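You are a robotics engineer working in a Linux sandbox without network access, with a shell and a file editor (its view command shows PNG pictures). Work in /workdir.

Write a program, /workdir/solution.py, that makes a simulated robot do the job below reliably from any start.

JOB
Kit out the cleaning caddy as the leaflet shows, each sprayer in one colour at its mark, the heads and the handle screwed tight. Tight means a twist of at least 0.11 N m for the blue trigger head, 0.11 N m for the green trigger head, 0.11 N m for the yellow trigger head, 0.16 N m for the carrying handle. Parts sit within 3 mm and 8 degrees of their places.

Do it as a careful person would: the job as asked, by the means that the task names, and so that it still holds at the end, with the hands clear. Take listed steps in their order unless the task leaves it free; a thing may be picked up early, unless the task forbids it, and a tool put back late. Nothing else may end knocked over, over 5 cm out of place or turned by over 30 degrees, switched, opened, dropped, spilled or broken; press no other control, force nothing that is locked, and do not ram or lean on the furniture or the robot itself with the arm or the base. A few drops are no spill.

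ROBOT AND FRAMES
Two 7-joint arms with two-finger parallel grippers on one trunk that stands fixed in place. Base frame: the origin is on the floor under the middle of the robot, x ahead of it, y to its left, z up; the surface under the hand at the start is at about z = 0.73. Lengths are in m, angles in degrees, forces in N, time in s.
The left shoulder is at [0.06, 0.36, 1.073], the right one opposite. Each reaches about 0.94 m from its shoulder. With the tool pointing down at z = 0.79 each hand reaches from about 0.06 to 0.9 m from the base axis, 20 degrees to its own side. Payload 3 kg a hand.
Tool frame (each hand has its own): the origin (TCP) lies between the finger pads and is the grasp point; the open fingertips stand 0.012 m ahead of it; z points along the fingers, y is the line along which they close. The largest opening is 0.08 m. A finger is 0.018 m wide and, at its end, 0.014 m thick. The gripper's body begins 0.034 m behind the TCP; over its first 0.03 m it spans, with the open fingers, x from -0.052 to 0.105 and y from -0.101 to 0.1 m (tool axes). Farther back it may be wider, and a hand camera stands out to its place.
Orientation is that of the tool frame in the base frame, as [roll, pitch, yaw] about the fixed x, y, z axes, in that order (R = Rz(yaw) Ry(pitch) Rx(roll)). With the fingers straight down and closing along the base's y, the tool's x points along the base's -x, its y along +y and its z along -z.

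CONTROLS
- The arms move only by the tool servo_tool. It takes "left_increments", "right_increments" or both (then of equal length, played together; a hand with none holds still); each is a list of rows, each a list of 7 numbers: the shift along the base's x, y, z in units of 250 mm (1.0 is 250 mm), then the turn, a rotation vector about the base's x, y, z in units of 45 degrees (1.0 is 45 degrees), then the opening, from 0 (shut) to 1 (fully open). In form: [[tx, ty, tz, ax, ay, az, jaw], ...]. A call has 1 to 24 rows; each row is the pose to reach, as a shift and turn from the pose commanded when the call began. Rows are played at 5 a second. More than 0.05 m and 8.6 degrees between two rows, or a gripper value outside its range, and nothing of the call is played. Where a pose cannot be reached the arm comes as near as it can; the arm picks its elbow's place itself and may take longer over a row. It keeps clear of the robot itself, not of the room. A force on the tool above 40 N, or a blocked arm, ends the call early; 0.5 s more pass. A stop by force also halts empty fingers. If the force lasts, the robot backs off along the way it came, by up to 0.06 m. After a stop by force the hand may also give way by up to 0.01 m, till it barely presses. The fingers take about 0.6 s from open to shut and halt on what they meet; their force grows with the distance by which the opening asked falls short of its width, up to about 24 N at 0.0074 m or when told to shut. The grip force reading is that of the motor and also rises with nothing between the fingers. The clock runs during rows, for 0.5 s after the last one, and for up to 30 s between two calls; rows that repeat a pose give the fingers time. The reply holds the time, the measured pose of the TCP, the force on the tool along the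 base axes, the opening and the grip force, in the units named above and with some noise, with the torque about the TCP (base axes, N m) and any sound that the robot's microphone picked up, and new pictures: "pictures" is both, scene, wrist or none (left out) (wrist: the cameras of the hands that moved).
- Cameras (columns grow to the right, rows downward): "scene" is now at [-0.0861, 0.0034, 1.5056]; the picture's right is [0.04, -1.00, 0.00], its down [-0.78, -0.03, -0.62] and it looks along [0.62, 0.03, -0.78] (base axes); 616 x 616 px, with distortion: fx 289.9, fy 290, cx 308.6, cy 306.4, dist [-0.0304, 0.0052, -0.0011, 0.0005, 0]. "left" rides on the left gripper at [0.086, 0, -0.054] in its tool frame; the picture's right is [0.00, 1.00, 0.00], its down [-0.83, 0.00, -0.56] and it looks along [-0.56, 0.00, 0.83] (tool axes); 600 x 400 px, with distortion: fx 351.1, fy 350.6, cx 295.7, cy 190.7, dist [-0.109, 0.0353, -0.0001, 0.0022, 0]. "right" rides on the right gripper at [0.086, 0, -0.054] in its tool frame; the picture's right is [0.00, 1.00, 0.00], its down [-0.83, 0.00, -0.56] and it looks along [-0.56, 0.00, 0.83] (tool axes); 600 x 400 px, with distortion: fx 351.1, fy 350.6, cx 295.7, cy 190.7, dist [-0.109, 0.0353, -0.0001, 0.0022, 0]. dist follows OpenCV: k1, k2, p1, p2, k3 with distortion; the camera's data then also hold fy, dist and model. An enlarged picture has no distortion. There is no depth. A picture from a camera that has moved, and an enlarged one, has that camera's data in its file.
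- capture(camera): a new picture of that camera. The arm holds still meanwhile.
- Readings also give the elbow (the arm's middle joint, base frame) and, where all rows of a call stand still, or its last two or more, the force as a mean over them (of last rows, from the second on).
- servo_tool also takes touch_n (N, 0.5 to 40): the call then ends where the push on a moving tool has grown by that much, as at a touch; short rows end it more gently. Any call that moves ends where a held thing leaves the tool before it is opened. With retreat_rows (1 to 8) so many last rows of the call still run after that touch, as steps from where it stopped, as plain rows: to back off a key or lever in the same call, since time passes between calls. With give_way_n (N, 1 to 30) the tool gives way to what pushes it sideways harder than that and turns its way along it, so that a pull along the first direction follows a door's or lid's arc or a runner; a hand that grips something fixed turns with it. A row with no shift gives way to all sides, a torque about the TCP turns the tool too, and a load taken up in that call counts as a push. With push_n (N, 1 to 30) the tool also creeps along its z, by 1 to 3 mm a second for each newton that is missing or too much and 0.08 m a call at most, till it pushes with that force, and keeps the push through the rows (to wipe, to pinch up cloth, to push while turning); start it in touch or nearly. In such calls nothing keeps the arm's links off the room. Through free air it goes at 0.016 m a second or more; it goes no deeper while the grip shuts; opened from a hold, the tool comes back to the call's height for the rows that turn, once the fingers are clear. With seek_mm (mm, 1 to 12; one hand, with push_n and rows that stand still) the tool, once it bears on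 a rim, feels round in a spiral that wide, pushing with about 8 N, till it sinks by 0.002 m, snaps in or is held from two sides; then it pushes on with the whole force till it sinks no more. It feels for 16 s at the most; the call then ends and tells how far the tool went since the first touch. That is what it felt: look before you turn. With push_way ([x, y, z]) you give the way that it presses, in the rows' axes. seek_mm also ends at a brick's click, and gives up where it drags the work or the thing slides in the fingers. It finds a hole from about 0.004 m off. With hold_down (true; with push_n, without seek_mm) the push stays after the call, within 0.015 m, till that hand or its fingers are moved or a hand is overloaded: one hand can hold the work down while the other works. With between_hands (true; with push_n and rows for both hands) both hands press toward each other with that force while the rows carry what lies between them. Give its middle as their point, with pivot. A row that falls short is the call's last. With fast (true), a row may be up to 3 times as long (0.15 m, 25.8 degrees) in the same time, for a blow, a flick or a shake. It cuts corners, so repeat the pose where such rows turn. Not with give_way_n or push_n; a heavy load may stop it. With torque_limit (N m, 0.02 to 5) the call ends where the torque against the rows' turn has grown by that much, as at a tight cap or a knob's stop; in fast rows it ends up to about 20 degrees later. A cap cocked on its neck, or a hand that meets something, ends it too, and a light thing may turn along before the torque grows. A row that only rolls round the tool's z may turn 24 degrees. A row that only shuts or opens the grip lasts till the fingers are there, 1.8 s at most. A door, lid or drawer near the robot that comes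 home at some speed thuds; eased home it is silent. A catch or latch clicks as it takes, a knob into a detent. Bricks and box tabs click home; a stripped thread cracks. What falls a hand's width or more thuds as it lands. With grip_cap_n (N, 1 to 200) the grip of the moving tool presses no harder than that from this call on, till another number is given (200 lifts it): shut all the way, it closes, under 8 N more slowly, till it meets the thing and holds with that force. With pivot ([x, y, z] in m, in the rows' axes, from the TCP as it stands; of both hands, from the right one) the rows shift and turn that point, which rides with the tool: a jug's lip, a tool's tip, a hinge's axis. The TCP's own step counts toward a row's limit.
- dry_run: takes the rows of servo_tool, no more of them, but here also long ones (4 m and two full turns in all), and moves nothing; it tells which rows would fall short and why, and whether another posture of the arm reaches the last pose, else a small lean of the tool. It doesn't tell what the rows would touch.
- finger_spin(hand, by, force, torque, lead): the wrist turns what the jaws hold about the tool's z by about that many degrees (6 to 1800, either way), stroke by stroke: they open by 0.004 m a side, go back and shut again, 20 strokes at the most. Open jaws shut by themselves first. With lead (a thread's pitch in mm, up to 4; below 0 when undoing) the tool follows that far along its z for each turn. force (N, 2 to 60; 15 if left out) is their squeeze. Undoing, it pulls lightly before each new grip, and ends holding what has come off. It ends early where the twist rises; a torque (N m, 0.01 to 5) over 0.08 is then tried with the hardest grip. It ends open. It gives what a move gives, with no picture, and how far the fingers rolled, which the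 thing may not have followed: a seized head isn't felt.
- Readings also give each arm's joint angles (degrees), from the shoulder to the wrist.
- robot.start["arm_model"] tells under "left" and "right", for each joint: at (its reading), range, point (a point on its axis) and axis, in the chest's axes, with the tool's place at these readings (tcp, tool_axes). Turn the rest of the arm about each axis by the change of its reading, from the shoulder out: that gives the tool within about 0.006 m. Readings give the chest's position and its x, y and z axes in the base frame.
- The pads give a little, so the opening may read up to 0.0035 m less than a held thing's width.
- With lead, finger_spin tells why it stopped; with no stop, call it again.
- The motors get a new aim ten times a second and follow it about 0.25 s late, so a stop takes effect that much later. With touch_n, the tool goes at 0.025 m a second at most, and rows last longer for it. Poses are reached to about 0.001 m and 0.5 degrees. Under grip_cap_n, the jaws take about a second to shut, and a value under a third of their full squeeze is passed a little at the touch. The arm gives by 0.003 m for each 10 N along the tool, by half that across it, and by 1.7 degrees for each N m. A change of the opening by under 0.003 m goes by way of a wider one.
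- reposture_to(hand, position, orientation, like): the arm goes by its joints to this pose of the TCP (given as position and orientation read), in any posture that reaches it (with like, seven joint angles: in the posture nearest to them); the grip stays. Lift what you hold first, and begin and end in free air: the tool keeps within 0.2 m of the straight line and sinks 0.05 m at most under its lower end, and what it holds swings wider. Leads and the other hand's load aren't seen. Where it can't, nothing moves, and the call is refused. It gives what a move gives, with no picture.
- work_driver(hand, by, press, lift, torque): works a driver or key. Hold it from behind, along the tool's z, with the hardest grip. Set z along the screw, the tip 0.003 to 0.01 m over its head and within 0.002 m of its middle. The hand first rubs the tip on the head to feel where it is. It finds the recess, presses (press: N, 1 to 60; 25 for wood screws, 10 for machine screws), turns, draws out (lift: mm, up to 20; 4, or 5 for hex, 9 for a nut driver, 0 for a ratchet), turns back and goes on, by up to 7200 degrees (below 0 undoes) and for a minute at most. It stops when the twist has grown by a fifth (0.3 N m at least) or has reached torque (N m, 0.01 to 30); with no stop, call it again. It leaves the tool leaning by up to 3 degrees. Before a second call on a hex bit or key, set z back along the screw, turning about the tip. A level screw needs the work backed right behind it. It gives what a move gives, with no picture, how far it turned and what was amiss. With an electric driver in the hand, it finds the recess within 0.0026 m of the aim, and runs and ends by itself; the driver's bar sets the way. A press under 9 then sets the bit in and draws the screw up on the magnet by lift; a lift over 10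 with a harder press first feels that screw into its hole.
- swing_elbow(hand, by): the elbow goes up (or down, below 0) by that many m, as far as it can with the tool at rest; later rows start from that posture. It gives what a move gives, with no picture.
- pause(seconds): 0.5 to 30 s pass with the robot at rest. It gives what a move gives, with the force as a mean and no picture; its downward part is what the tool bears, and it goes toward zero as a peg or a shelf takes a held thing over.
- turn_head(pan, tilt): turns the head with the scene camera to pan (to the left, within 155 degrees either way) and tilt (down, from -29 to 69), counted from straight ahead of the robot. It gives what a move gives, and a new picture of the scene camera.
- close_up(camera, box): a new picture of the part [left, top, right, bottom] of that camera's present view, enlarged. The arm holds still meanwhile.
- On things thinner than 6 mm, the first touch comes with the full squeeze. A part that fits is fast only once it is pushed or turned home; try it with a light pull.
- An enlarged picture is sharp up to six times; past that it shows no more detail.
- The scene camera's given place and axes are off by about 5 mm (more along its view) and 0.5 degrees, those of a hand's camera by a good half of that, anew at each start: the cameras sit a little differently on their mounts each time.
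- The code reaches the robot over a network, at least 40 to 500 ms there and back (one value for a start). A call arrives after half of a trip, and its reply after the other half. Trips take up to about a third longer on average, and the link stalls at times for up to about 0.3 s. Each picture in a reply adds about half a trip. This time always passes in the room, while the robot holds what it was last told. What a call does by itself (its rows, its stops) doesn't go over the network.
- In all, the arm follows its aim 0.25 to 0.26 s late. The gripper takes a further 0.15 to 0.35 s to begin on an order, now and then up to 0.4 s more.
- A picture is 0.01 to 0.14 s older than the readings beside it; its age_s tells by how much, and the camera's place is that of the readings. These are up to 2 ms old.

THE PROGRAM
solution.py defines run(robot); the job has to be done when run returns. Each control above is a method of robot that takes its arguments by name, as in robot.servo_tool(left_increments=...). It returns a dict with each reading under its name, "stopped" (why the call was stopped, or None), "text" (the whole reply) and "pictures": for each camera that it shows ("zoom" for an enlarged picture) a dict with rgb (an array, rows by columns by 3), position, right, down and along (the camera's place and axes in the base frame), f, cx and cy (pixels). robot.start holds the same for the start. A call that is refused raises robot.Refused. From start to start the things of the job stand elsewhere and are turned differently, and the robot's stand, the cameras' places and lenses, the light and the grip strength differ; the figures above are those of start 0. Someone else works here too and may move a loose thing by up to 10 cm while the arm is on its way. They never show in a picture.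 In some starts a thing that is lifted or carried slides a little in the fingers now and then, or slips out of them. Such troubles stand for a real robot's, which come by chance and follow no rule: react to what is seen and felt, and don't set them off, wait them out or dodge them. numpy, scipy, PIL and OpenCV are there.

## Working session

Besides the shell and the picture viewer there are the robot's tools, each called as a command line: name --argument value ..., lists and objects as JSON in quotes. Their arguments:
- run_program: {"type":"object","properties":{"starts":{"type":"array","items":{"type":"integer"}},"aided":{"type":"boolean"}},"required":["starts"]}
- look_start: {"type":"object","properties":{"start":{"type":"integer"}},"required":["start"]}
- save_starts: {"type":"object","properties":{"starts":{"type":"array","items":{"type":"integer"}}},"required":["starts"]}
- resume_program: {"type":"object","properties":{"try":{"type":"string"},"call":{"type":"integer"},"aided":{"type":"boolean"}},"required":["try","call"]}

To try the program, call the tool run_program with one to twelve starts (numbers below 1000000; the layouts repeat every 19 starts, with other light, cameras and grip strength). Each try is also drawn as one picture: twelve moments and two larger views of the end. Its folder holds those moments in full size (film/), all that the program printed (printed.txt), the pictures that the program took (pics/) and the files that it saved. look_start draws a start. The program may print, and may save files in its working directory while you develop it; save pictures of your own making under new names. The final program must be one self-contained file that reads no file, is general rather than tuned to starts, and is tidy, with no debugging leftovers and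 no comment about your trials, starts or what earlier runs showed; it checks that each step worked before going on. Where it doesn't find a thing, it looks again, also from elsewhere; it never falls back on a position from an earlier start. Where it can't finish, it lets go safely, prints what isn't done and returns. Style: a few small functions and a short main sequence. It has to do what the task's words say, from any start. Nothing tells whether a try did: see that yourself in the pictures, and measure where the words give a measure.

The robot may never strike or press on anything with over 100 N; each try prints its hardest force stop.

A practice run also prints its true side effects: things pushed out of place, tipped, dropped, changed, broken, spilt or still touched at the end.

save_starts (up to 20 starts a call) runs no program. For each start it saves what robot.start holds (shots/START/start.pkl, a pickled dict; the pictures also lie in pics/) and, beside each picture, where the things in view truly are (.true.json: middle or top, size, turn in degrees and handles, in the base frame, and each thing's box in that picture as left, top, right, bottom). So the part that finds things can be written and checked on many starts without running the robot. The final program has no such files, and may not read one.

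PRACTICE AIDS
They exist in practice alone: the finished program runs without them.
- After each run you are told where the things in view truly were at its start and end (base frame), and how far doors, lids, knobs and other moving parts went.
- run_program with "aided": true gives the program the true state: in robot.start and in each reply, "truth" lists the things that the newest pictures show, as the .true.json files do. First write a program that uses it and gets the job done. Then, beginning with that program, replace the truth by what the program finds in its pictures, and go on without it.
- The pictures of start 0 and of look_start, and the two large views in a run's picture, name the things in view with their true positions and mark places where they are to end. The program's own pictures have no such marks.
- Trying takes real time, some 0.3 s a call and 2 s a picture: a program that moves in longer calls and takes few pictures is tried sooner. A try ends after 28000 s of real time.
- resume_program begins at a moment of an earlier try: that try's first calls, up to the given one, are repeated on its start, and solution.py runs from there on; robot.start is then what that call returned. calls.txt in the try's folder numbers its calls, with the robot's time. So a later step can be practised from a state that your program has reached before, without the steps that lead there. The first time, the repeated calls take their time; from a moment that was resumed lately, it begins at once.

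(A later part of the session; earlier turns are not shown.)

```bash
cd /workdir; cat src/c_arm.py src/d_cell.py
```

```text
# ---------------------------------------------------------------- the arms
# An aim is (x, y, z, yaw, lean): the fingers point down, turned by yaw about the vertical and
# leaning about the line along which they close, the camera's side rising with the lean.

FINGER = Shape((None, box((-9.5, 9.5), (0, 14.5), (12, -9))),
               (None, np.vstack([box((-9.5, 9.5), (4, 14.5), [-9]), box((-11, 11), (14, 27), (-24, -45))])))
HAND = Shape((None, np.vstack([box((-21, 21), (-101.5, 101.5), [-34]), box((-32, 32), (-103, 103), (-100, -250))])),
             (None, box((-53, 0), (-18, 18), (-44, -250))),
             (None, [[x, y, z] for x, z in ((72, -62), (95, -48), (109, -68), (30, -88), (30, -250), (109, -250))
                     for y in (-14, 14)]),
             (None, lathe((46, -105), (46, -300), sides=12)))
CAMERA, SIGHT = np.array([0.086, 0, -0.054]), np.array([-0.56, 0, 0.83])
UPPER_ARM, FOREARM, WRIST_BACK, WRIST_ASIDE = 0.327, 0.393, 0.207, 0.088
# Balls that enclose wrist and forearm: how far each lies toward the elbow and to the side, and its radius.
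WRIST = np.array([(0, 0, 0.075), *[(back, side * way, 0.064) for way in (-1, 1) for back, side in
                                   ((0, 0.07), (0.06, 0.075), (0.12, 0.06), (0.2, 0.03))]])


def tool_frame(aim):
    lean = cv2.Rodrigues(np.radians([0.0, aim[4], 0.0]))[0]
    return frame(aim[:3], aim[3]) @ frame(axes=lean * [-1, 1, -1])


def aim_of(pose, near_yaw):
    yaw = np.degrees(np.arctan2(-pose[0, 1], pose[1, 1]))
    return np.r_[pose[:3, 3], near_yaw + wrap(yaw - near_yaw), np.degrees(np.arctan2(pose[2, 0], -pose[2, 2]))]


def raised(aim, by):
    return aim + [0, 0, by, 0, 0]


def backed(aim, height):
    """The aim drawn back along the fingers up to this height."""
    along = tool_frame(aim)[:3, 2]
    return aim + np.r_[along / along[2] * max(height - aim[2], 0), 0, 0]


def sighting(target, distance, yaw, lean):
    """The aim from which the hand's camera has the target in the middle of its picture."""
    axes = tool_frame([0, 0, 0, yaw, lean])[:3, :3]
    return np.r_[target - axes @ (CAMERA + distance * SIGHT), yaw, lean]


def across(v, axis):
    return unit(v - (v @ axis) * axis)


class Arm:
    """One arm: its readings, its moves and its camera."""

    def __init__(self, robot, side):
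        self.robot, self.side, self.reply = robot, side, robot.start
        model = robot.start["arm_model"][side]
        self.shoulder = np.array(robot.start["chest position"]) + model["point"][1]
        self.outwards = np.sign(self.shoulder[1])
        way = -np.sign(np.dot(model["axis"][6], model["tool_axes"][2]))
        self.roll_range = np.sort(way * np.array(model["range"][6]))
        self.sent, self.aim = self.pose, aim_of(self.pose, 0)
        self.opening, self.held, self.mount = 0.08, None, np.zeros(7)

    def read(self, name):
        return np.array(self.reply[f"{self.side}_{name}"])

    @property
    def pose(self):
        axes = Rotation.from_euler("xyz", self.read("orientation"), degrees=True).as_matrix()
        return frame(self.read("position"), axes=axes)

    def grips(self):
        return self.read("opening") > 0.004

    def bearing(self, point):
        return np.degrees(np.arctan2(*(point[:2] - self.shoulder[:2])[::-1]))

    def posture(self, aim):
        """The middles of the wrist's balls with the elbow up, and how hard the aim is to reach (inf: not at all)."""
        axes = tool_frame(aim)[:3, :3]
        flange = aim[:3] - WRIST_BACK * axes[:, 2]
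        aside = home = across(self.shoulder - flange, axes[:, 2])
        for _ in range(2):
            wrist = flange + WRIST_ASIDE * aside
            span, out = np.linalg.norm(wrist - self.shoulder), unit(wrist - self.shoulder)
            dip = np.arccos(np.clip((FOREARM ** 2 + span ** 2 - UPPER_ARM ** 2) / (2 * FOREARM * span), -1, 1)) + 0.21
            forearm = np.cos(dip) * out - np.sin(dip) * across(UP, out)
            aside = across(0.3 * home + forearm * np.sign(forearm @ home), axes[:, 2])
        plain = aim[3] - self.bearing(wrist)
        roll = plain + wrap(np.degrees(np.arctan2(aside @ axes[:, 1], aside @ axes[:, 0])) - plain)
        bend = np.degrees(np.arctan2(-forearm @ aside, forearm @ axes[:, 2]))
        room = np.array([(0.71 - span) / 0.05, (span - 0.225) / 0.05, (bend + 22) / 25, (165 - bend) / 20,
                         (roll - self.roll_range[0] - 10) / 20, (self.roll_range[1] - 10 - roll) / 20,
                         (aim[1] * self.outwards + 0.35) / 0.2])
        self.debug = span, bend, roll
        balls = wrist + WRIST[:, :2] @ [-forearm, np.cross(axes[:, 2], aside)]
        return balls, np.inf if room.min() < 0 else 3 * np.sum(np.maximum(1 - room, 0) ** 2)

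    def gaps(self, aim, opening, cloud):
        """How far each piece of the hand, the wrist and the fingers stay from the table and the cloud."""
        tool, (balls, _) = tool_frame(aim), self.posture(aim)
        local = carry(np.linalg.inv(tool), cloud)
        gaps = [min(s.gap(local), carry(tool, s.corners)[:, 2].min() - TABLE) for s in HAND.solids]
        high = cloud[cloud[:, 2] > balls[:, 2].min() - 0.11]
        gaps.append((np.minimum(cdist(balls, high).min(1, initial=1), balls[:, 2] - TABLE) - WRIST[:, 2]).min())
        local = local[cloud[:, 2] > aim[2] - tip_depth(aim[4])]
        local[:, 1] = abs(local[:, 1]) - opening / 2
        return np.array(gaps + [min(s.gap(local) for s in FINGER.solids)])

    def fingers(self):
        return [Thing("finger", FINGER, self.pose @ frame(yaw=yaw) @ frame((0, self.read("opening") / 2, 0)))
                for yaw in (0, 180)]

    def view(self):
        """The picture of the hand's camera that came with the last move, else a new one."""
        if self.side not in self.reply.get("pictures", {}):
            self.reply = self.robot.capture(camera=self.side)
        return View(self.reply["pictures"][self.side], self.mount, self.fingers())

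    def stretch(self, aim, step=0.04, turn=7.5):
        """Rows (aims with the opening) from the present aim to this one, which becomes the present."""
        change = aim - self.aim
        count = int(np.ceil(max(np.linalg.norm(change[:3]) / step, np.hypot(*change[3:]) / turn, 1) - 1e-6))
        rows = [np.r_[self.aim + change * (i + 1) / count, self.opening] for i in range(count)]
        self.aim = np.array(aim, float)
        return rows

    def rest(self, opening=None):
        """A row that stands still, and one that then sets the opening."""
        rows = self.stretch(self.aim)
        if opening is not None:
            self.opening = opening
            rows += self.stretch(self.aim)
        return rows

    def play(self, rows, look=False, **options):
        """Run the rows, in as many calls as it takes; return why they were stopped, if they were."""
        rows = rows + rows[-1:] if look else rows
        while rows:
            table, previous = [], np.zeros(3)
            for row in rows[:24]:
                turn = Rotation.from_matrix(tool_frame(row)[:3, :3] @ self.sent[:3, :3].T).as_rotvec(degrees=True)
                turn = min(turn, turn - 360 * unit(turn), key=lambda v: np.linalg.norm(v - previous))
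                if table and np.linalg.norm(turn - previous) > 8.5 and np.linalg.norm(turn[:2]) > 0.01:
                    break
                table.append([*((row[:3] - self.sent[:3, 3]) / 0.25), *(turn / 45), row[5] / 0.08])
                previous = turn
            last, rows = rows[len(table) - 1], rows[len(table):]
            try:
                self.reply = self.robot.servo_tool(**{f"{self.side}_increments": np.array(table).tolist()},
                                                   pictures="wrist" if look and not rows else "none", **options)
            except self.robot.Refused as refusal:
                self.go_on_from(self.sent)
                raise Trouble(str(refusal)) from refusal
            stopped = self.follow(last, options, at_rest=not rows)
            if stopped:
                return stopped
        return None

    def follow(self, last, options, at_rest):
        """Keep track of the pose that the arm is commanded to after a call that was to end at last."""
        stopped, pose, sent = self.reply["stopped"], self.pose, tool_frame(last)
        miss = pose[:3, 3] - sent[:3, 3]
        twist = Rotation.from_matrix(pose[:3, :3] @ sent[:3, :3].T).as_rotvec(degrees=True)
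        if stopped and "row's line" in stopped:
            way = unit(sent[:3, 3] - self.sent[:3, 3])
            sent[:3, 3] += way * (miss @ way)
        elif not stopped and "push_n" in options and "seek_mm" not in options:
            sent[2, 3] = pose[2, 3] - 0.0003 * self.read("force")[2]
        elif stopped or "seek_mm" in options or np.linalg.norm(miss) > 0.008 or np.linalg.norm(twist) > 4:
            self.go_on_from(pose)
            return stopped or "the arm fell short"
        elif at_rest and self.aim[2] > TABLE + 0.2:
            self.sent = frame(sent[:3, 3] + miss / 4, axes=nudge(np.r_[0, 0, 0, twist / 4])[:3, :3] @ sent[:3, :3])
            return None
        self.sent = sent
        if at_rest or stopped:
            self.aim = np.r_[sent[:3, 3], last[3:5]]
        return stopped

    def go_on_from(self, pose):
        roll = self.read("joint angles")[6] * self.outwards
        self.sent, self.aim = pose, aim_of(pose, roll + self.bearing(pose[:3, 3]))

    def move(self, *aims, look=False, step=0.04, **options):
        rows = []
        for aim in aims:
            if np.abs(aim - self.aim).max() > 1e-5:
                rows += rows[-1:] + self.stretch(aim, step)
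        return self.play(rows or self.rest(), look, **options)


def tip_depth(lean):
    """How far the fingertips reach below the grasp point."""
    return 0.012 * np.cos(np.radians(lean)) + 0.009 * abs(np.sin(np.radians(lean)))


# ---------------------------------------------------------------- the work place

class Part(Thing):
    """A thing to be mounted on base, with its foot at seat (mm, in the base's frame).

    grip is the height (mm) at which it is grasped, widths its width (mm) there for each yaw of the
    hand that suits it (None: any), and depth how far (mm) it slides in or on.
    """

    def __init__(self, name, shape, grip, widths, base=None, seat=(0, 0, 0), depth=0, thread=None):
        super().__init__(name, shape)
        self.grip, self.widths, self.depth, self.thread = grip / 1000, widths, depth / 1000, thread
        self.seat = self.entry = self.at(frame(np.array(seat) / 1000), base)
        if thread:
            self.entry = self.at(self.seat.place @ frame(thread.travel * UP, thread.turn), base)
        self.spares, self.turned = [], 0

    def width(self, yaw):
        """The width between fingers that are turned by yaw against the part."""
        return self.widths[None if None in self.widths else round(yaw / 90) % 2 * 90] / 1000

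    def grasp(self, pose, yaw, lean):
        return np.r_[carry(pose, self.grip * UP) + (tip_depth(lean) - tip_depth(0)) * UP, yaw, lean]

    def wind(self, turn):
        """Note that the part has gone this far down its thread."""
        self.turned += turn
        left = self.thread.travel * max(1 - self.turned / self.thread.turn, 0)
        self.place = self.seat.place @ frame(left * UP, yaw_of(self.place) - turn)

    def lift(self, site):
        """How far the part has to rise straight up from a site to come free."""
        return 0.008 if site.carrier is None else self.depth + 0.006


Thread = namedtuple("Thread", "turn travel twist")  # degrees and m until it is tight; N m to apply
Plan = namedtuple("Plan", "cost arm pick_yaw place_yaw lean")
WHOLE_TABLE = ((0.16, 1.1), (-0.72, 0.72))
LEANS = (0, 12, -12, 24, -24, 34, -34, 44, -44, -50, 55)


class Cell:
    """The two arms and what is known of the things on the table."""

    def __init__(self, robot):
        self.robot, self.arms = robot, [Arm(robot, "left"), Arm(robot, "right")]
        self.leaflet, self.rack = Thing("leaflet", leaflet_shape()), Part("rack", rack_shape(), 103, {0: 43})
        self.caddy = caddy = Thing("caddy", caddy_shape())
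        bottles = [Part(f"{c} bottle", bottle_shape(c), 93, {None: 26.5}, caddy, (*SOCKETS[c], 8), 22) for c in COLOURS]
        pairs = list(zip(COLOURS, bottles))
        rings = [Part(f"{c} neck ring", ring_shape(c), 14, {None: 36}, b, (0, 0, 78), 26) for c, b in pairs]
        self.tubes = [Part(f"dip tube of the {c} bottle", tube_shape(), 105.5, {None: 11}, b, (0, 0, 14), 90)
                      for c, b in pairs]
        heads = [Part(f"{c} trigger head", head_shape(c), 43.5, {0: 19.5}, b, (0, 0, 90), 14, Thread(735, 0.005, 0.22))
                 for c, b in pairs]
        handle = Part("handle", handle_shape(), 145, {0: 17}, caddy, (*STUD, 30), 12, Thread(1435, 0.005, 0.28))
        brush = Part("brush", brush_shape(), 51, {None: 30}, caddy, (*BRUSH_POCKET, 8), 22)
        pumice = Part("pumice", pumice_shape(), 35.5, {0: 34, 90: 59}, caddy, (*PUMICE_POCKET, 8), 22)
        funnel = Part("funnel", funnel_shape(), 51, {None: 11}, caddy, (*BOSS, 30), 8)
        self.steps = [bottles, rings, list(self.tubes), heads, [handle], [brush, pumice, funnel]]
        self.loose = [self.leaflet, caddy, self.rack, handle, *heads, *bottles, funnel, brush, *rings, pumice]
        for tube, x in zip(self.tubes, (-0.05, 0, 0.05)):
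            tube.spares = [tube.at(frame((x, 0, 0.016)), self.rack)]
        self.missing = []
        self.trunk = np.vstack([lathe(*[(0.11, z) for z in np.arange(0.74, 1.2, 0.02)], at=arm.shoulder)
                                for arm in self.arms])

    def others(self, *leave_out):
        return [t for t in self.loose + self.tubes if t.place is not None and t not in leave_out]

    def cloud(self, *leave_out):
        return np.vstack([self.trunk] + [carry(t.pose, t.shape.cloud) for t in self.others(*leave_out)])

    # ------------------------------------------------------------ getting about

    def route(self, arm, goal):
        """Waypoints to the goal: back along the fingers, across at a clear height, and in again."""
        cloud, held = self.cloud(arm.held), arm.held
        hang = 0.015 if held is None else max(held.grip, 0.015)

        def clear(aim):
            return (arm.gaps(aim, 0.08 if held is None else 0.04, cloud).min() > 0.02
                    and (held is None or part_gap(held, tool_frame(aim) @ held.place, cloud) > 0.03))

        for height in np.arange(TABLE + 0.125 + hang, 1.2, 0.02):
            start, end = backed(arm.aim, height), backed(goal, height)
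            count = int(max(np.linalg.norm((end - start)[:3]) / 0.025, abs(end[3] - start[3]) / 12)) + 2
            if all(clear(aim) for aim in np.linspace(start, end, count)):
                break
        return [start, end, goal]

    def travel(self, arm, goal, *first, look=False):
        """Take the arm to the goal by way of first, with the other arm out of the way."""
        for other in self.arms:
            if other is not arm:
                self.park(other)
        here = arm.aim
        arm.aim = first[-1] if first else here
        waypoints, arm.aim = self.route(arm, goal), here
        self.expect(arm.move(*first, *waypoints, look=look))

    @staticmethod
    def expect(stopped):
        if stopped:
            raise Trouble(stopped)

    def park(self, arm):
        """Put the arm out to its side, clear of the other one and of the scene camera's view."""
        aim = np.array([0.48, 0.52 * arm.outwards, 1.1, -60 * arm.outwards, 0])
        if np.linalg.norm((arm.aim - aim)[:3]) > 0.02:
            arm.move(*self.route(arm, aim))

    # ------------------------------------------------------------ finding things

    def glance(self, arm, aim):
        arm.opening = arm.opening if arm.held else 0.08
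        self.travel(arm, aim, look=True)
        return arm.view()

    def recognise(self, thing, views, area=WHOLE_TABLE, reach=(6, 5, 3, 2), others=None):
        """Seek a thing on the table in these views; where it isn't seen, nothing changes."""
        others = others or self.others(thing)
        found, best = search(thing, views, others, area), 0.3
        for score, pose in found:
            if score > max(0.3, 0.6 * found[0][0]) and best < 0.75:
                guess = thing.at(pose)
                wide = min(max(8, 300 * thing.shape.radius), 35)
                snap(guess, views, others, (wide, wide, 0, 0, 0, thing.shape.leeway))
                quality = fit(guess, views, others, reach=reach)
                if quality > best:
                    thing.carrier, thing.place, best = None, guess.pose, quality + 0.03
        return best > 0.3

    def calibrate(self, arm, views):
        """Find how the hand's camera sits on its mount, from pictures of the caddy taken all round it."""
        middle = carry(self.caddy.pose, 0.03 * UP)
        for yaw, distance, lean in ((85, 0.31, 0), (0, 0.29, 20), (-85, 0.31, 0)):
            aim = sighting(middle, distance, arm.bearing(middle) - yaw * arm.outwards, lean)
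            while arm.gaps(aim, 0.08, self.cloud()).min() < 0.03:
                aim = raised(aim, 0.02)
            views.append(self.glance(arm, aim))
        slack = (10, 10, 0, 0, 0, 2, 3, 3, 3, 0.4, 0.4, 0.4, 0.3)
        if fit(self.caddy, views, self.others(self.caddy), slack, reach=(8, 6, 4, 3, 2, 1.5, 1, 1)) < 0.3:
            raise Trouble("the caddy is not seen clearly")
        arm.mount = views[0].mount

    def overview(self):
        """Two enlarged pictures of the table from the scene camera."""
        whole, views = View(self.robot.start["pictures"]["scene"]), []
        for arm in self.arms:
            self.park(arm)
        hands = [finger for arm in self.arms for finger in arm.fingers()]
        for y in ((-0.12, 0.62), (-0.62, 0.12)):
            pixels = whole.pixels(np.vstack([box([0.22], y, [TABLE]), box([1.05], y, [TABLE + 0.28])]))
            limits = np.clip([pixels.min(0), pixels.max(0)], 0, whole.size - 1).astype(int)
            reply = self.robot.close_up(camera="scene", box=limits.ravel().tolist())
            views.append(View(reply["pictures"]["zoom"], fingers=hands))
        return views

    def align(self, scene):
        """Find how the scene camera sits on its mount, from where it shows the caddy."""
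        seen = self.caddy.at(self.caddy.pose)
        snap(seen, scene, [], (30, 30, 0, 0, 0, 2))
        shift = 1000 * (self.caddy.pose - seen.pose)[:3, 3] @ scene[0].given[:3, :3]
        for view in scene:
            view.mount = view.mount + np.r_[shift / 2, np.degrees([-shift[1], shift[0]]) / 2000, 0, 0]
        fit(self.caddy, scene, [], (0, 0, 0, 0, 0, 0, 4, 4, 6, 0.4, 0.4, 0.5, 0), reach=(10, 8, 6, 4, 3))

    def survey(self):
        """Look over the table with all three cameras, calibrate them, and find every thing."""
        seen = {arm: [self.glance(arm, aim) for aim in lookouts(arm)[:3]] for arm in self.arms}
        scene = self.overview()
        views = scene + [view for arm in self.arms for view in seen[arm]]
        if not self.recognise(self.caddy, views, reach=(10, 7, 5)):
            self.find(self.caddy)
        self.align(scene)
        if not self.recognise(self.leaflet, scene, reach=(10, 7, 5)):
            self.find(self.leaflet)
        for arm in self.arms[::-1]:
            self.calibrate(arm, seen[arm])
            views += seen[arm][3:]
        self.align(scene)
        fit(self.leaflet, views, [self.caddy], reach=(8, 6, 4, 3))
        for thing in self.loose[2:]:
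            self.recognise(thing, views)
        for thing in self.loose[2:]:
            if thing.place is None:
                self.find(thing)
        for tube in self.tubes:
            tube.carrier, tube.place = self.rack, tube.spares[0].place

    def find(self, thing):
        """Look for a thing from one place after another, the nearest to where it was last seen first."""
        spots = [(arm, aim) for arm in self.arms for aim in lookouts(arm)]
        if thing.place is not None:
            spots.sort(key=lambda spot: np.linalg.norm(carry(tool_frame(spot[1]), CAMERA + 0.48 * SIGHT) - thing.pose[:3, 3]))
        views = []
        for arm, aim in spots:
            views.append(self.glance(arm, aim))
            if self.recognise(thing, views):
                return
        raise Impasse(f"the {thing.name} is nowhere to be seen")

    def spot(self, thing, view):
        """Measure a thing in a close view, and seek it anew where it is no longer in its place."""
        before, others = thing.place, self.others(thing)
        if thing.carrier:
            quality = measure(thing, view, others, (3, 3, 2, 2, 2, 5), (5, 5, 4, 0, 0, 10), doubt=0.4)
        else:
            quality = measure(thing, view, others, STANDING, (14, 14, 0, 0, 0, thing.shape.leeway))
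        if quality < 0.6 and self.shows(thing, view) < -0.1:
            quality = 0
        if quality < 0.6 and not thing.carrier:
            rival = thing.at(before)
            if self.recognise(rival, [view], before[:2, 3:] + [-0.15, 0.15], others=others):
                if (better := fit(rival, [view], others)) > max(quality + 0.07, 0.45):
                    thing.place, quality = rival.place, better
        if quality < 0.35:
            thing.place = before
        return quality >= 0.35

    def confirm(self, thing, view, within):
        """Measure a thing that has to be within this distance of where it was believed to be."""
        before = thing.pose
        if not self.spot(thing, view):
            self.missing.append(thing)
            raise Trouble(f"the {thing.name} is gone from its place")
        turn = wrap(yaw_of(thing.pose) - yaw_of(before), thing.shape.period or 1)
        shift = carry(thing.pose, thing.shape.top / 2 * UP) - carry(before, thing.shape.top / 2 * UP)
        if np.linalg.norm(shift) > within or abs(np.radians(turn)) * thing.shape.radius > within:
            raise Trouble(f"the {thing.name} has moved")

    def look_around(self, view, spot, *leave_out):
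        """Make sure that the things near a spot still stand where they did."""
        for thing in self.others(self.leaflet, *leave_out):
            if not thing.carrier and np.linalg.norm((thing.pose[:3, 3] - spot)[:2]) < 0.25 and self.shows(thing, view) < -0.3:
                self.confirm(thing, view, 0.01)

    def shows(self, thing, view):
        """From -1 to 1: how well the colours in the view bear out that the thing is in its place."""
        maps = evidence(view, thing, [t for t in self.others(thing) if t is not thing.carrier])
        maps.pop("white", None)
        return likeness(thing, view, maps, thing.pose[None], halo=False)[0] if maps else 1


def lookouts(arm):
    """Aims from which the hand's camera sees a good part of the table."""
    spots = [(0.42, 0.26, 0, 24), (0.74, 0.26, 0, 6), (0.5, 0.33, -60, 0), (0.4, 0.05, -50, 10), (0.4, 0.42, 50, 10),
             (0.68, 0.1, -80, 10), (0.68, 0.4, 70, 10), (0.3, 0.2, 0, 40)]
    return [sighting(np.array([x, y * arm.outwards, TABLE]), 0.48, yaw * arm.outwards, lean) for x, y, yaw, lean in spots]


def part_gap(part, pose, cloud):
    local = carry(np.linalg.inv(pose), cloud)
    return min(s.gap(local) for s in part.shape.solids)


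def nearby(cloud, point):
    """The part of the cloud that a hand at this point, or its forearm, may come near."""
    return cloud[np.linalg.norm((cloud - point)[:, :2], axis=1) < np.where(cloud[:, 2] > TABLE + 0.08, 0.45, 0.3)]
```

```bash
cd /workdir; cat src/e_work.py src/z_debug.py
```

```text
# ---------------------------------------------------------------- choosing a grasp

def strain(arm, part, site, yaw, lean, cloud):
    """How awkward it is to hold the part at a site in this way and to lift it away (inf: impossible)."""
    grasp = part.grasp(site.pose, yaw, lean)
    free = raised(grasp, part.lift(site))
    path = [grasp, free, backed(free, free[2] + 0.04), backed(free, TABLE + 0.16 + part.grip)]
    cost = max(arm.posture(aim)[1] for aim in path)
    if cost == np.inf:
        return cost
    opening = part.width(yaw - yaw_of(site.pose)) + 0.016
    gaps = np.min([arm.gaps(aim, opening, cloud) for aim in path[:2]], axis=0)
    if lean and gaps.min() >= 0.004:
        grip = np.linalg.inv(tool_frame(grasp)) @ site.pose
        gaps = np.r_[gaps, min(part_gap(part, tool_frame(aim) @ grip, cloud)
                               for aim in np.linspace(free, path[3], 7)[1:])]
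    return np.inf if gaps.min() < 0.004 else cost + np.sum(np.maximum(2.2 - gaps / 0.01, 0) ** 2)


def plan_move(cell, part, start, goal, leans=LEANS, without=None):
    """The easiest way to take the part from one site to another, or None."""
    best, cloud = Plan(np.inf, *[None] * 4), cell.cloud(part, without)
    here, there = nearby(cloud, start.pose[:3, 3]), nearby(cloud, goal.pose[:3, 3])
    turn, period = yaw_of(goal.pose) - yaw_of(start.pose), part.shape.period or 15
    holds = range(0, 360, 15) if None in part.widths else [y + half for y in part.widths for half in (0, 180)]
    for lean, arm in itertools.product(leans, cell.arms):
        base = (abs(lean) / 14) ** 1.5 + (0 if arm.aim[1] * arm.outwards < 0.42 else 0.7)
        if base >= best.cost:
            continue
        taking = lru_cache(None)(lambda yaw: strain(arm, part, start, yaw, lean, here))
        putting = lru_cache(None)(lambda yaw: strain(arm, part, goal, yaw, lean, there))
        for pick_yaw in [wrap(yaw_of(start.pose) + hold) + lap for hold in holds for lap in (-360, 0, 360)]:
            if abs(pick_yaw) > 270 or base + taking(pick_yaw) >= best.cost:
                continue
            for place_yaw in np.arange(wrap(pick_yaw + turn, period) - 360, 360, period).round(6):
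                cost = base + taking(pick_yaw) + (abs(place_yaw - pick_yaw) + abs(pick_yaw - arm.aim[3])) / 200
                if cost < best.cost and cost + putting(place_yaw) < best.cost:
                    best = Plan(cost + putting(place_yaw), arm, pick_yaw, place_yaw, lean)
    return best if best.arm else None


def spare_sites(cell, part, count=4):
    """Places where the part can be put down for a while, the roomiest first."""
    if part.spares:
        return part.spares
    spots = box(np.arange(0.32, 0.73, 0.04), np.arange(-0.44, 0.45, 0.04), [TABLE])
    room = cdist(spots[:, :2], cell.cloud(part)[:, :2]).min(1)
    merit = np.minimum(room, 0.14) - 0.1 * np.linalg.norm(spots - (0.48, part.pose[1, 3] / 2, TABLE), axis=1)
    merit[room < part.shape.radius + 0.025] = -np.inf
    sites = []
    for _ in range(count):
        spot = spots[merit.argmax()]
        if merit.max() > -np.inf:
            sites += [part.at(frame(spot, yaw)) for yaw in range(0, part.shape.period or 1, 45)]
        merit[np.linalg.norm(spots - spot, axis=1) < 0.15] = -np.inf
    return sites


def plan_clearing(cell, part, site):
    """A move of a neighbour that keeps the hand from holding the part at this site."""
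    def distance(thing):
        return cdist(carry(thing.pose, thing.shape.cloud)[:, :2], site.pose[None, :2, 3]).min()

    rack = cell.rack
    if not rack.spares:  # the rack is no part of the caddy, so it is shifted only a little
        rack.spares = [rack.at(frame(shift) @ rack.pose) for shift in lathe((0.033, 0), sides=8)]
    loose = [t for t in cell.others(part) if isinstance(t, Part) and not t.carrier and distance(t) < 0.2]
    loose = [t for t in loose if all(other.carrier is not t for other in cell.others())]
    for other in sorted(loose, key=lambda t: (not plan_move(cell, part, site, site, without=t), distance(t))):
        for spare in sorted(spare_sites(cell, other), key=lambda s: -min(distance(s), 0.2)):
            clear = part_gap(other, spare.pose, cell.cloud(other)) > 0.008
            if clear and distance(spare) > distance(other) + 0.01 and (plan := plan_move(cell, other, other, spare)):
                return other, spare, plan
    raise Impasse(f"there is no room to grasp the {part.name}")


def plan_detour(cell, part):
    """A move after which the part can be mounted: of a neighbour out of its way, or to a spare site."""
    for site in (part, part.entry):
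        if not plan_move(cell, part, site, site):
            return plan_clearing(cell, part, site)
    for site in spare_sites(cell, part):
        if (plan := plan_move(cell, part, part, site)) and plan_move(cell, part, site, part.entry):
            return part, site, plan
    return plan_clearing(cell, part, part)


# ---------------------------------------------------------------- picking and placing

def take(cell, part, plan):
    """Grasp the part, by what the hand's camera shows on the way down."""
    arm, planned = plan.arm, part.pose
    width = part.width(plan.pick_yaw - yaw_of(planned))

    def grasp():
        turn = wrap(yaw_of(part.pose) - yaw_of(planned)) if part.shape.period else 0
        return part.grasp(part.pose, plan.pick_yaw + turn, plan.lean)

    def hover():
        return backed(grasp(), grasp()[2] + 0.04)

    arm.opening = min(width + 0.016, 0.08)
    cell.travel(arm, hover(), look=True)
    view = arm.view()
    for thing in dict.fromkeys((part.ground, part)):
        cell.confirm(thing, view, 0.01)
    cell.look_around(view, part.pose[:3, 3], part.ground)
    if arm.move(hover(), grasp(), step=0.005, touch_n=6, look=True) and arm.aim[2] > grasp()[2] + 0.003:
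        raise Trouble(f"the hand met something on its way to the {part.name}")
    cell.confirm(part, arm.view(), 0.003)
    arm.play(arm.rest(0.0))
    if abs(arm.read("opening") - width) > 0.004:
        raise Trouble(f"the {part.name} is not between the fingers")
    if None not in part.widths:  # flat sides are squared up by the fingers
        part.pose = part.pose @ frame(yaw=wrap(arm.aim[3] - yaw_of(part.pose), 90))
    part.rest_on(arm)
    part.place[1, 3] -= carry(part.place, part.grip * UP)[1]
    arm.held = part


def let_go(arm, look=False):
    """Open the fingers and draw them back."""
    clear = raised(arm.aim, 0.005)
    rows = arm.rest(min(arm.read("opening") + 0.014, 0.08))
    rows += arm.stretch(clear) + arm.stretch(backed(clear, clear[2] + 0.04), 0.02)
    arm.held = None
    arm.play(rows, look)


def holding(arm, site, yaw):
    """The aim, near this yaw, at which the held part is just over the site."""
    part, goal = arm.held, site.pose
    near = yaw_of(tool_frame(np.r_[arm.aim[:3], yaw, arm.aim[4]]) @ part.place)
    spin = near + (wrap(yaw_of(goal) - near, part.shape.period) if part.shape.period else 0)
    aim = aim_of(frame(goal[:3, 3], spin) @ np.linalg.inv(part.place), yaw)
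    aim[:3] += goal[:3, 3] - (tool_frame(aim) @ part.place)[:3, 3]
    return raised(aim, part.lift(site))


def line_up(cell, arm, site):
    """The aim that has the held part just over the site, by what the camera shows of both."""
    part, base, view = arm.held, site.carrier, arm.view()
    before, spin = part.place, 8 if None in part.widths else 0.3
    if measure(part, view, cell.others(part), (3, 0.3, 4, 0.3, 5, spin), (12, 0, 18, 0, 22, 0), arm.pose) < 0.35:
        part.place = before
    if base:
        cell.confirm(base.ground, view, 0.012)
    if base and base.carrier:
        fit(base, [view], cell.others(base), (1, 1, 0, 0, 0, 1), reach=REACH[1:])
    aim = holding(arm, site, arm.aim[3])
    seated = raised(aim, -part.lift(site))
    if arm.posture(seated)[1] == np.inf or arm.gaps(seated, arm.read("opening"), cell.cloud(part)).min() < 0:
        raise Trouble(f"the {part.name} has slid too far in the fingers")
    return aim


def approach(cell, arm, site):
    """Bring the held part down to just over the site; return the aim that centres it there."""
    for _ in range(4):
        aim = line_up(cell, arm, site)
        if np.linalg.norm((aim - arm.aim)[:3]) < 0.003 and np.abs(aim - arm.aim)[3:].max() < 2:
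            return aim
        if arm.move(backed(aim, arm.aim[2]), aim, step=0.01, touch_n=5, look=True):
            cell.expect(arm.move(backed(arm.aim, arm.aim[2] + 0.015), look=True))
    raise Trouble(f"the {arm.held.name} cannot be lined up")


def insert(cell, arm, site):
    """Let the held part down until it bears; feel for the way in where it bears too early."""
    part = arm.held

    def miss():
        return (part.pose - site.pose)[:3, 3]

    for _ in range(3):
        above = approach(cell, arm, site)
        lag = np.clip(arm.read("position") - arm.aim[:3], -0.002, 0.002)
        note("above", part.name, lag * 1000)
        above[:3] -= lag * [0.6, 0.6, 1]
        arm.move(above, raised(above, -part.lift(site) - 0.002), step=0.005, touch_n=4)
        note("touch", part.name, miss() * 1000)
        if miss()[2] > 0.003 and site.carrier and arm.grips():
            arm.play(arm.rest() * 2, push_n=6, seek_mm=3, push_way=[0, 0, -1])
            note("sought", part.name, miss() * 1000)
        if not arm.grips():
            raise Trouble(f"the {part.name} slipped out")
        if miss()[2] < 0.003:
            return
        cell.expect(arm.move(raised(arm.aim, above[2] + 0.01 - arm.aim[2]), look=True))
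    raise Trouble(f"the {part.name} does not go in")


def release(cell, arm, part, site):
    """Let go of the part and measure whether it sits at the site."""
    turn = wrap(yaw_of(part.pose) - yaw_of(site.pose), part.shape.period) if part.shape.period else 0
    part.carrier, part.place = site.carrier, site.place @ frame(yaw=turn)
    let_go(arm, look=True)
    view, upright = arm.view(), part.place
    if site.carrier:
        cell.spot(site.ground, view)
    quality = measure(part, view, cell.others(part), (2, 2, 2, 2, 2, 10), (5, 5, 12, 10, 10, 10), doubt=0.35)
    off = (part.pose - site.pose)[:3, 3]
    note("settled", part.name, quality, off * 1000, tilt_of(part.pose), wrap(yaw_of(part.pose) - yaw_of(site.pose)))
    if quality < 0.3:
        cell.missing.append(part)
    if quality < 0.3 or np.linalg.norm(off) > 0.0045 or tilt_of(part.pose) > 6:
        raise Trouble(f"the {part.name} is not seated")
    part.place = upright
    fit(part, [view], cell.others(part), (1, 1, 0, 0, 0, 5), reach=REACH[1:])


def move(cell, part, site, plan):
    """Fetch the part and let it down at the site, still holding it."""
    arm, lift = plan.arm, part.lift(part)
    take(cell, part, plan)
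    over = holding(arm, site, plan.place_yaw)
    cell.travel(arm, backed(over, over[2] + 0.03), raised(arm.aim, lift), look=True)
    insert(cell, arm, site)


# ---------------------------------------------------------------- screwing

def stroke(arm, part):
    """Turn the part as far as the wrist goes, slowly toward the thread's end; tell whether it stopped."""
    lowest, left = arm.bearing(arm.aim) + arm.roll_range[0] + 30, part.thread.turn - part.turned
    start, stopped = arm.aim[3], None
    for yaw, pace in ((max(lowest, start - left + 40), 15), (lowest, 4 if left > -60 else 8)):
        if yaw < arm.aim[3] - 0.5 and not stopped:
            rows = arm.stretch(np.r_[arm.aim[:4], 0]) + arm.stretch(np.r_[arm.aim[:3], yaw, 0], turn=pace)
            stopped = arm.play(rows, push_n=4, torque_limit=0.12)
    part.wind(start - arm.aim[3])
    return stopped


def regrasp(arm, part):
    """Let go, turn the hand back by half a turn above the part, and grasp it again."""
    width = arm.read("opening")
    again = part.grasp(part.pose, arm.aim[3] + 180, 0)
    rows = arm.rest(width + 0.028) + arm.stretch(raised(again, 0.03) - [0, 0, 0, 180, 0]) + arm.rest()
    rows += arm.stretch(raised(again, 0.03), turn=22.5) + arm.rest() + arm.stretch(again, 0.015) + arm.rest(0.0)
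    if arm.play(rows) or abs(arm.read("opening") - width) > 0.003:
        raise Trouble(f"the {part.name} could not be grasped again")


def tighten(arm, part):
    """Turn on in small steps until the twist is ample; tell whether it came to be."""
    twists, wanted = [0], part.thread.twist
    while len(twists) < 10 and min(twists[-2:]) < wanted and twists[-1] < wanted + 0.1:
        arm.play(arm.stretch(np.r_[arm.aim[:3], arm.aim[3] - 2.5, 0]) + arm.rest())
        twists.append(arm.read("ft_torque")[2])
        part.wind(2.5)
    note("tightened", part.name, part.turned, twists)
    return twists[-1] >= wanted


def screw(arm, part):
    """Turn the held part down its thread, half a turn to a stroke, until it is tight."""
    part.rest_on(part.seat.carrier)
    arm.held = None
    while part.turned < part.thread.turn + 400:
        if stroke(arm, part) and tighten(arm, part):
            return
        regrasp(arm, part)
    part.turned = 0
    raise Trouble(f"the thread of the {part.name} does not take")


# ---------------------------------------------------------------- the job

def mount(cell, part, plan):
    """Fetch the part, fit it and, where it has a thread, screw it tight."""
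    arm = plan.arm
    if not part.turned:
        move(cell, part, part.entry, plan)
    if part.thread:
        askew = abs(arm.aim[4]) > 2.5 or np.linalg.norm((arm.pose - part.pose)[:2, 3]) > 0.003
        if arm.held and askew:
            release(cell, arm, part, part.entry)
        if not arm.held:
            plan = plan_move(cell, part, part, part, (0,))
            if plan is None:
                raise Trouble(f"no hand can turn the {part.name}")
            take(cell, part, plan)
        arm = plan.arm
        screw(arm, part)
    release(cell, arm, part, part.seat)


def advance(cell, todo):
    """Mount one of these parts, or make way for one."""
    plans = []
    for part in todo:
        if plan := plan_move(cell, part, part, part.entry):
            plans.append((plan, part))
            if plan.cost < 4 or part.seat.carrier is cell.caddy and part not in cell.steps[0]:
                break
    if plans:
        plan, part = min(plans, key=lambda pair: pair[0].cost)
        note("plan", part.name, plan.arm.side, plan.cost, plan[2:])
        mount(cell, part, plan)
        todo.remove(part)
    else:
        part, site, plan = plan_detour(cell, todo[0])
        note("detour", part.name, site.pose[:2, 3], plan.arm.side, plan.cost, plan[2:])
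        move(cell, part, site, plan)
        release(cell, plan.arm, part, site)


def put_aside(cell, arm):
    """Put the held part down at a spare site."""
    part, cloud = arm.held, cell.cloud(arm.held)
    options = [(site, aim) for site in spare_sites(cell, part)
               for aim in (holding(arm, site, arm.aim[3] + turn) for turn in range(-180, 181, 30))]
    site, aim = min(options, key=lambda option: arm.posture(option[1])[1] + abs(option[1][3] - arm.aim[3]) / 100
                    + 1000 * max(0.02 - arm.gaps(option[1], 0.06, cloud).min(), 0))
    cell.travel(arm, backed(aim, aim[2] + 0.04), look=True)
    insert(cell, arm, site)
    release(cell, arm, part, site)


def recover(cell):
    """After a setback: empty the hands safely, and find what has gone missing."""
    for arm in cell.arms:
        part = arm.held
        if part and not arm.grips():
            part.rest_on(None)
            cell.missing.append(part)
            arm.held = None
        if not arm.held and arm.opening == 0:
            let_go(arm)
    while cell.missing:
        cell.find(cell.missing[0])
        cell.missing.pop(0)
    for arm in cell.arms:
        if arm.held:
            put_aside(cell, arm)


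def work(cell):
    """Take the leaflet's steps in their order, recovering from setbacks."""
    cell.survey()
    for todo in cell.steps:
        for _ in range(len(todo) + 7):
            try:
                recover(cell)
                if todo:
                    advance(cell, todo)
            except Trouble as trouble:
                print(f"Setback: {trouble}.")
                note("SETBACK", trouble)
            if not todo:
                break
        else:
            raise Impasse("too many setbacks")


def run(robot):
    cell = Cell(robot)
    try:
        work(cell)
    except (Trouble, Impasse) as trouble:
        print(f"Stopped: {trouble}. Not done: {', '.join(part.name for step in cell.steps for part in step)}.")
    for arm in cell.arms:
        cell.park(arm)


# ======== development only
import pickle, time, traceback
np.set_printoptions(precision=2, suppress=True, linewidth=200)
_S = dict(n=0, clock=0, truth={})
def _fmt(a):
    if isinstance(a, (float, np.floating)): return f"{a:.2f}"
    if isinstance(a, (tuple, list)): return "(" + " ".join(_fmt(x) for x in a) + ")"
    return str(a)
def note(*a):
    with open("log.txt", "a") as f: f.write(f"[{_S['n']} {_S['clock']:.0f}] " + " ".join(_fmt(x) for x in a) + "\n")
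def _err(thing):
    key = thing.name.replace(" bottle", "-banded bottle") if "tube" not in thing.name else "dip tube"
    T = [t for t in _S["truth"].get("now", []) if key in t["name"]]
    if not T: return ""
    mid = (thing.shape.corners.max(0) + thing.shape.corners.min(0)) / 2
    if "caddy" in key: mid[2] = 0.021
    c = carry(thing.pose, mid); t = min(T, key=lambda t: np.linalg.norm(c - t["centre"]))
    y = wrap(yaw_of(thing.pose) - t["yaw"], thing.shape.period) if thing.shape.period else 0
    return f"ERR {((c - t['centre']) * 1000).round(1)} yaw {y:.1f} tilt {tilt_of(thing.pose):.1f}/{t['tilt']}"
_fit, _search, _run, _shows = fit, search, run, Cell.shows
def fit(thing, views, others, slack=STANDING, about=None, reach=REACH):
    a = thing.pose; q = _fit(thing, views, others, slack, about, reach)
    note("  fit", thing.name, len(views), "q", q, "d", ((thing.pose - a)[:3, 3] * 1000).round(1), _err(thing), views[0].mount if len(slack) > 6 else "")
    with open("fits.pkl", "ab") as f:
        pickle.dump(dict(n=_S["n"], name=thing.name, start=a, end=thing.pose, slack=slack, about=about, reach=reach, q=q, views=[(v.call, v.mount, [x.pose for x in v.fingers]) for v in views], others=[(o.name, o.pose) for o in others]), f)
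    return q
def search(thing, views, others, area, *a):
    s = _search(thing, views, others, area, *a); note("  search", thing.name, len(views), [a for a, b in s]); return s
def _shows2(self, thing, view):
    s = _shows(self, thing, view); note("  shows", thing.name, s); return s
Cell.shows = _shows2
_vinit = View.__init__
def _vinit2(self, picture, *a, **k):
    _vinit(self, picture, *a, **k); self.call = picture.get("call", 0)
View.__init__ = _vinit2
class _Spy:
    def __init__(s, robot):
        s.robot, s.start, s.Refused = robot, robot.start, robot.Refused
        pickle.dump(dict(robot.start), open("call0000.pkl", "wb"))
    def __getattr__(s, name):
        def call(**k):
            r = getattr(s.robot, name)(**k); _S["n"] += 1; _S["clock"] = r.get("clock", _S["clock"])
            if r.get("truth"): _S["truth"]["now"] = r["truth"]
            side = "left" if "left_increments" in k else "right" if "right_increments" in k else None
            for p in r.get("pictures", {}).values(): p["call"] = _S["n"]
            keep = dict(r); keep["args"] = (name, k)
            keep["pictures"] = {c: {**p, "rgb": cv2.imencode(".png", p["rgb"])[1]} for c, p in r.get("pictures", {}).items()}
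            pickle.dump(keep, open(f"call{_S['n']:04d}.pkl", "wb"))
            if side:
                extra = [l for l in r["text"].split("\n") if not l.startswith(("left", "right", "chest", "head", "clock", "stopped in", "stops so"))]
                note(side[0].upper(), len(k[side + "_increments"]), {a: b for a, b in k.items() if a in ("touch_n", "push_n", "seek_mm")} or "", "p", r[side + "_position"], "o", r[side + "_orientation"], "F", r[side + "_force"], "Tz", r[side + "_ft_torque"][2], "w", f'{r[side + "_opening"]*1000:.1f}', "q", [int(x) for x in r[side + "_joint angles"]], (r["stopped"] or "")[15:80], extra or "")
            return r
        return call
_fmt0 = _fmt
def _fmt(a):
    if isinstance(a, list) and len(a) == 3 and all(isinstance(x, float) for x in a): return str(a).replace(" ", "")
    return _fmt0(a)
RESUME = None
_advance, _survey = advance, Cell.survey
def _save(cell):
    nm = lambda c: None if c is None else c.side if isinstance(c, Arm) else c.name
    pickle.dump(dict(things={t.name: {**{k: v for k, v in vars(t).items() if k in ("place", "turned")}, "carrier": nm(t.carrier)} for t in cell.loose + cell.tubes},
                     todo=[p.name for s in cell.steps for p in s],
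                     arms={a.side: {k: getattr(a, k) for k in ("sent", "aim", "opening", "mount")} for a in cell.arms}), open(f"state{_S['n']:04d}.pkl", "wb"))
def advance(cell, todo):
    _save(cell); note("ADVANCE"); return _advance(cell, todo)
def _survey2(cell):
    if not RESUME: return _survey(cell)
    st = pickle.load(open(f"/workdir/runs/{RESUME[0]}/state{RESUME[1]:04d}.pkl", "rb")); _S["n"] = RESUME[1]
    by = {t.name: t for t in cell.loose + cell.tubes}; by[None] = None
    for name, d in st["things"].items():
        vars(by[name]).update({**d, "carrier": by[d["carrier"]]})
    for s in cell.steps: s[:] = [p for p in s if p.name in st["todo"]]
    for a in cell.arms: vars(a).update(st["arms"][a.side])
Cell.survey = _survey2
def run(robot):
    if RESUME:
        robot.start.update({k: v for k, v in pickle.load(open(f"/workdir/runs/{RESUME[0]}/call0000.pkl", "rb")).items() if k not in robot.start})
    t = time.process_time()
    try: _run(_Spy(robot))
    except Exception: note(traceback.format_exc()); print(traceback.format_exc()[-600:])
    note("cpu", time.process_time() - t)
```

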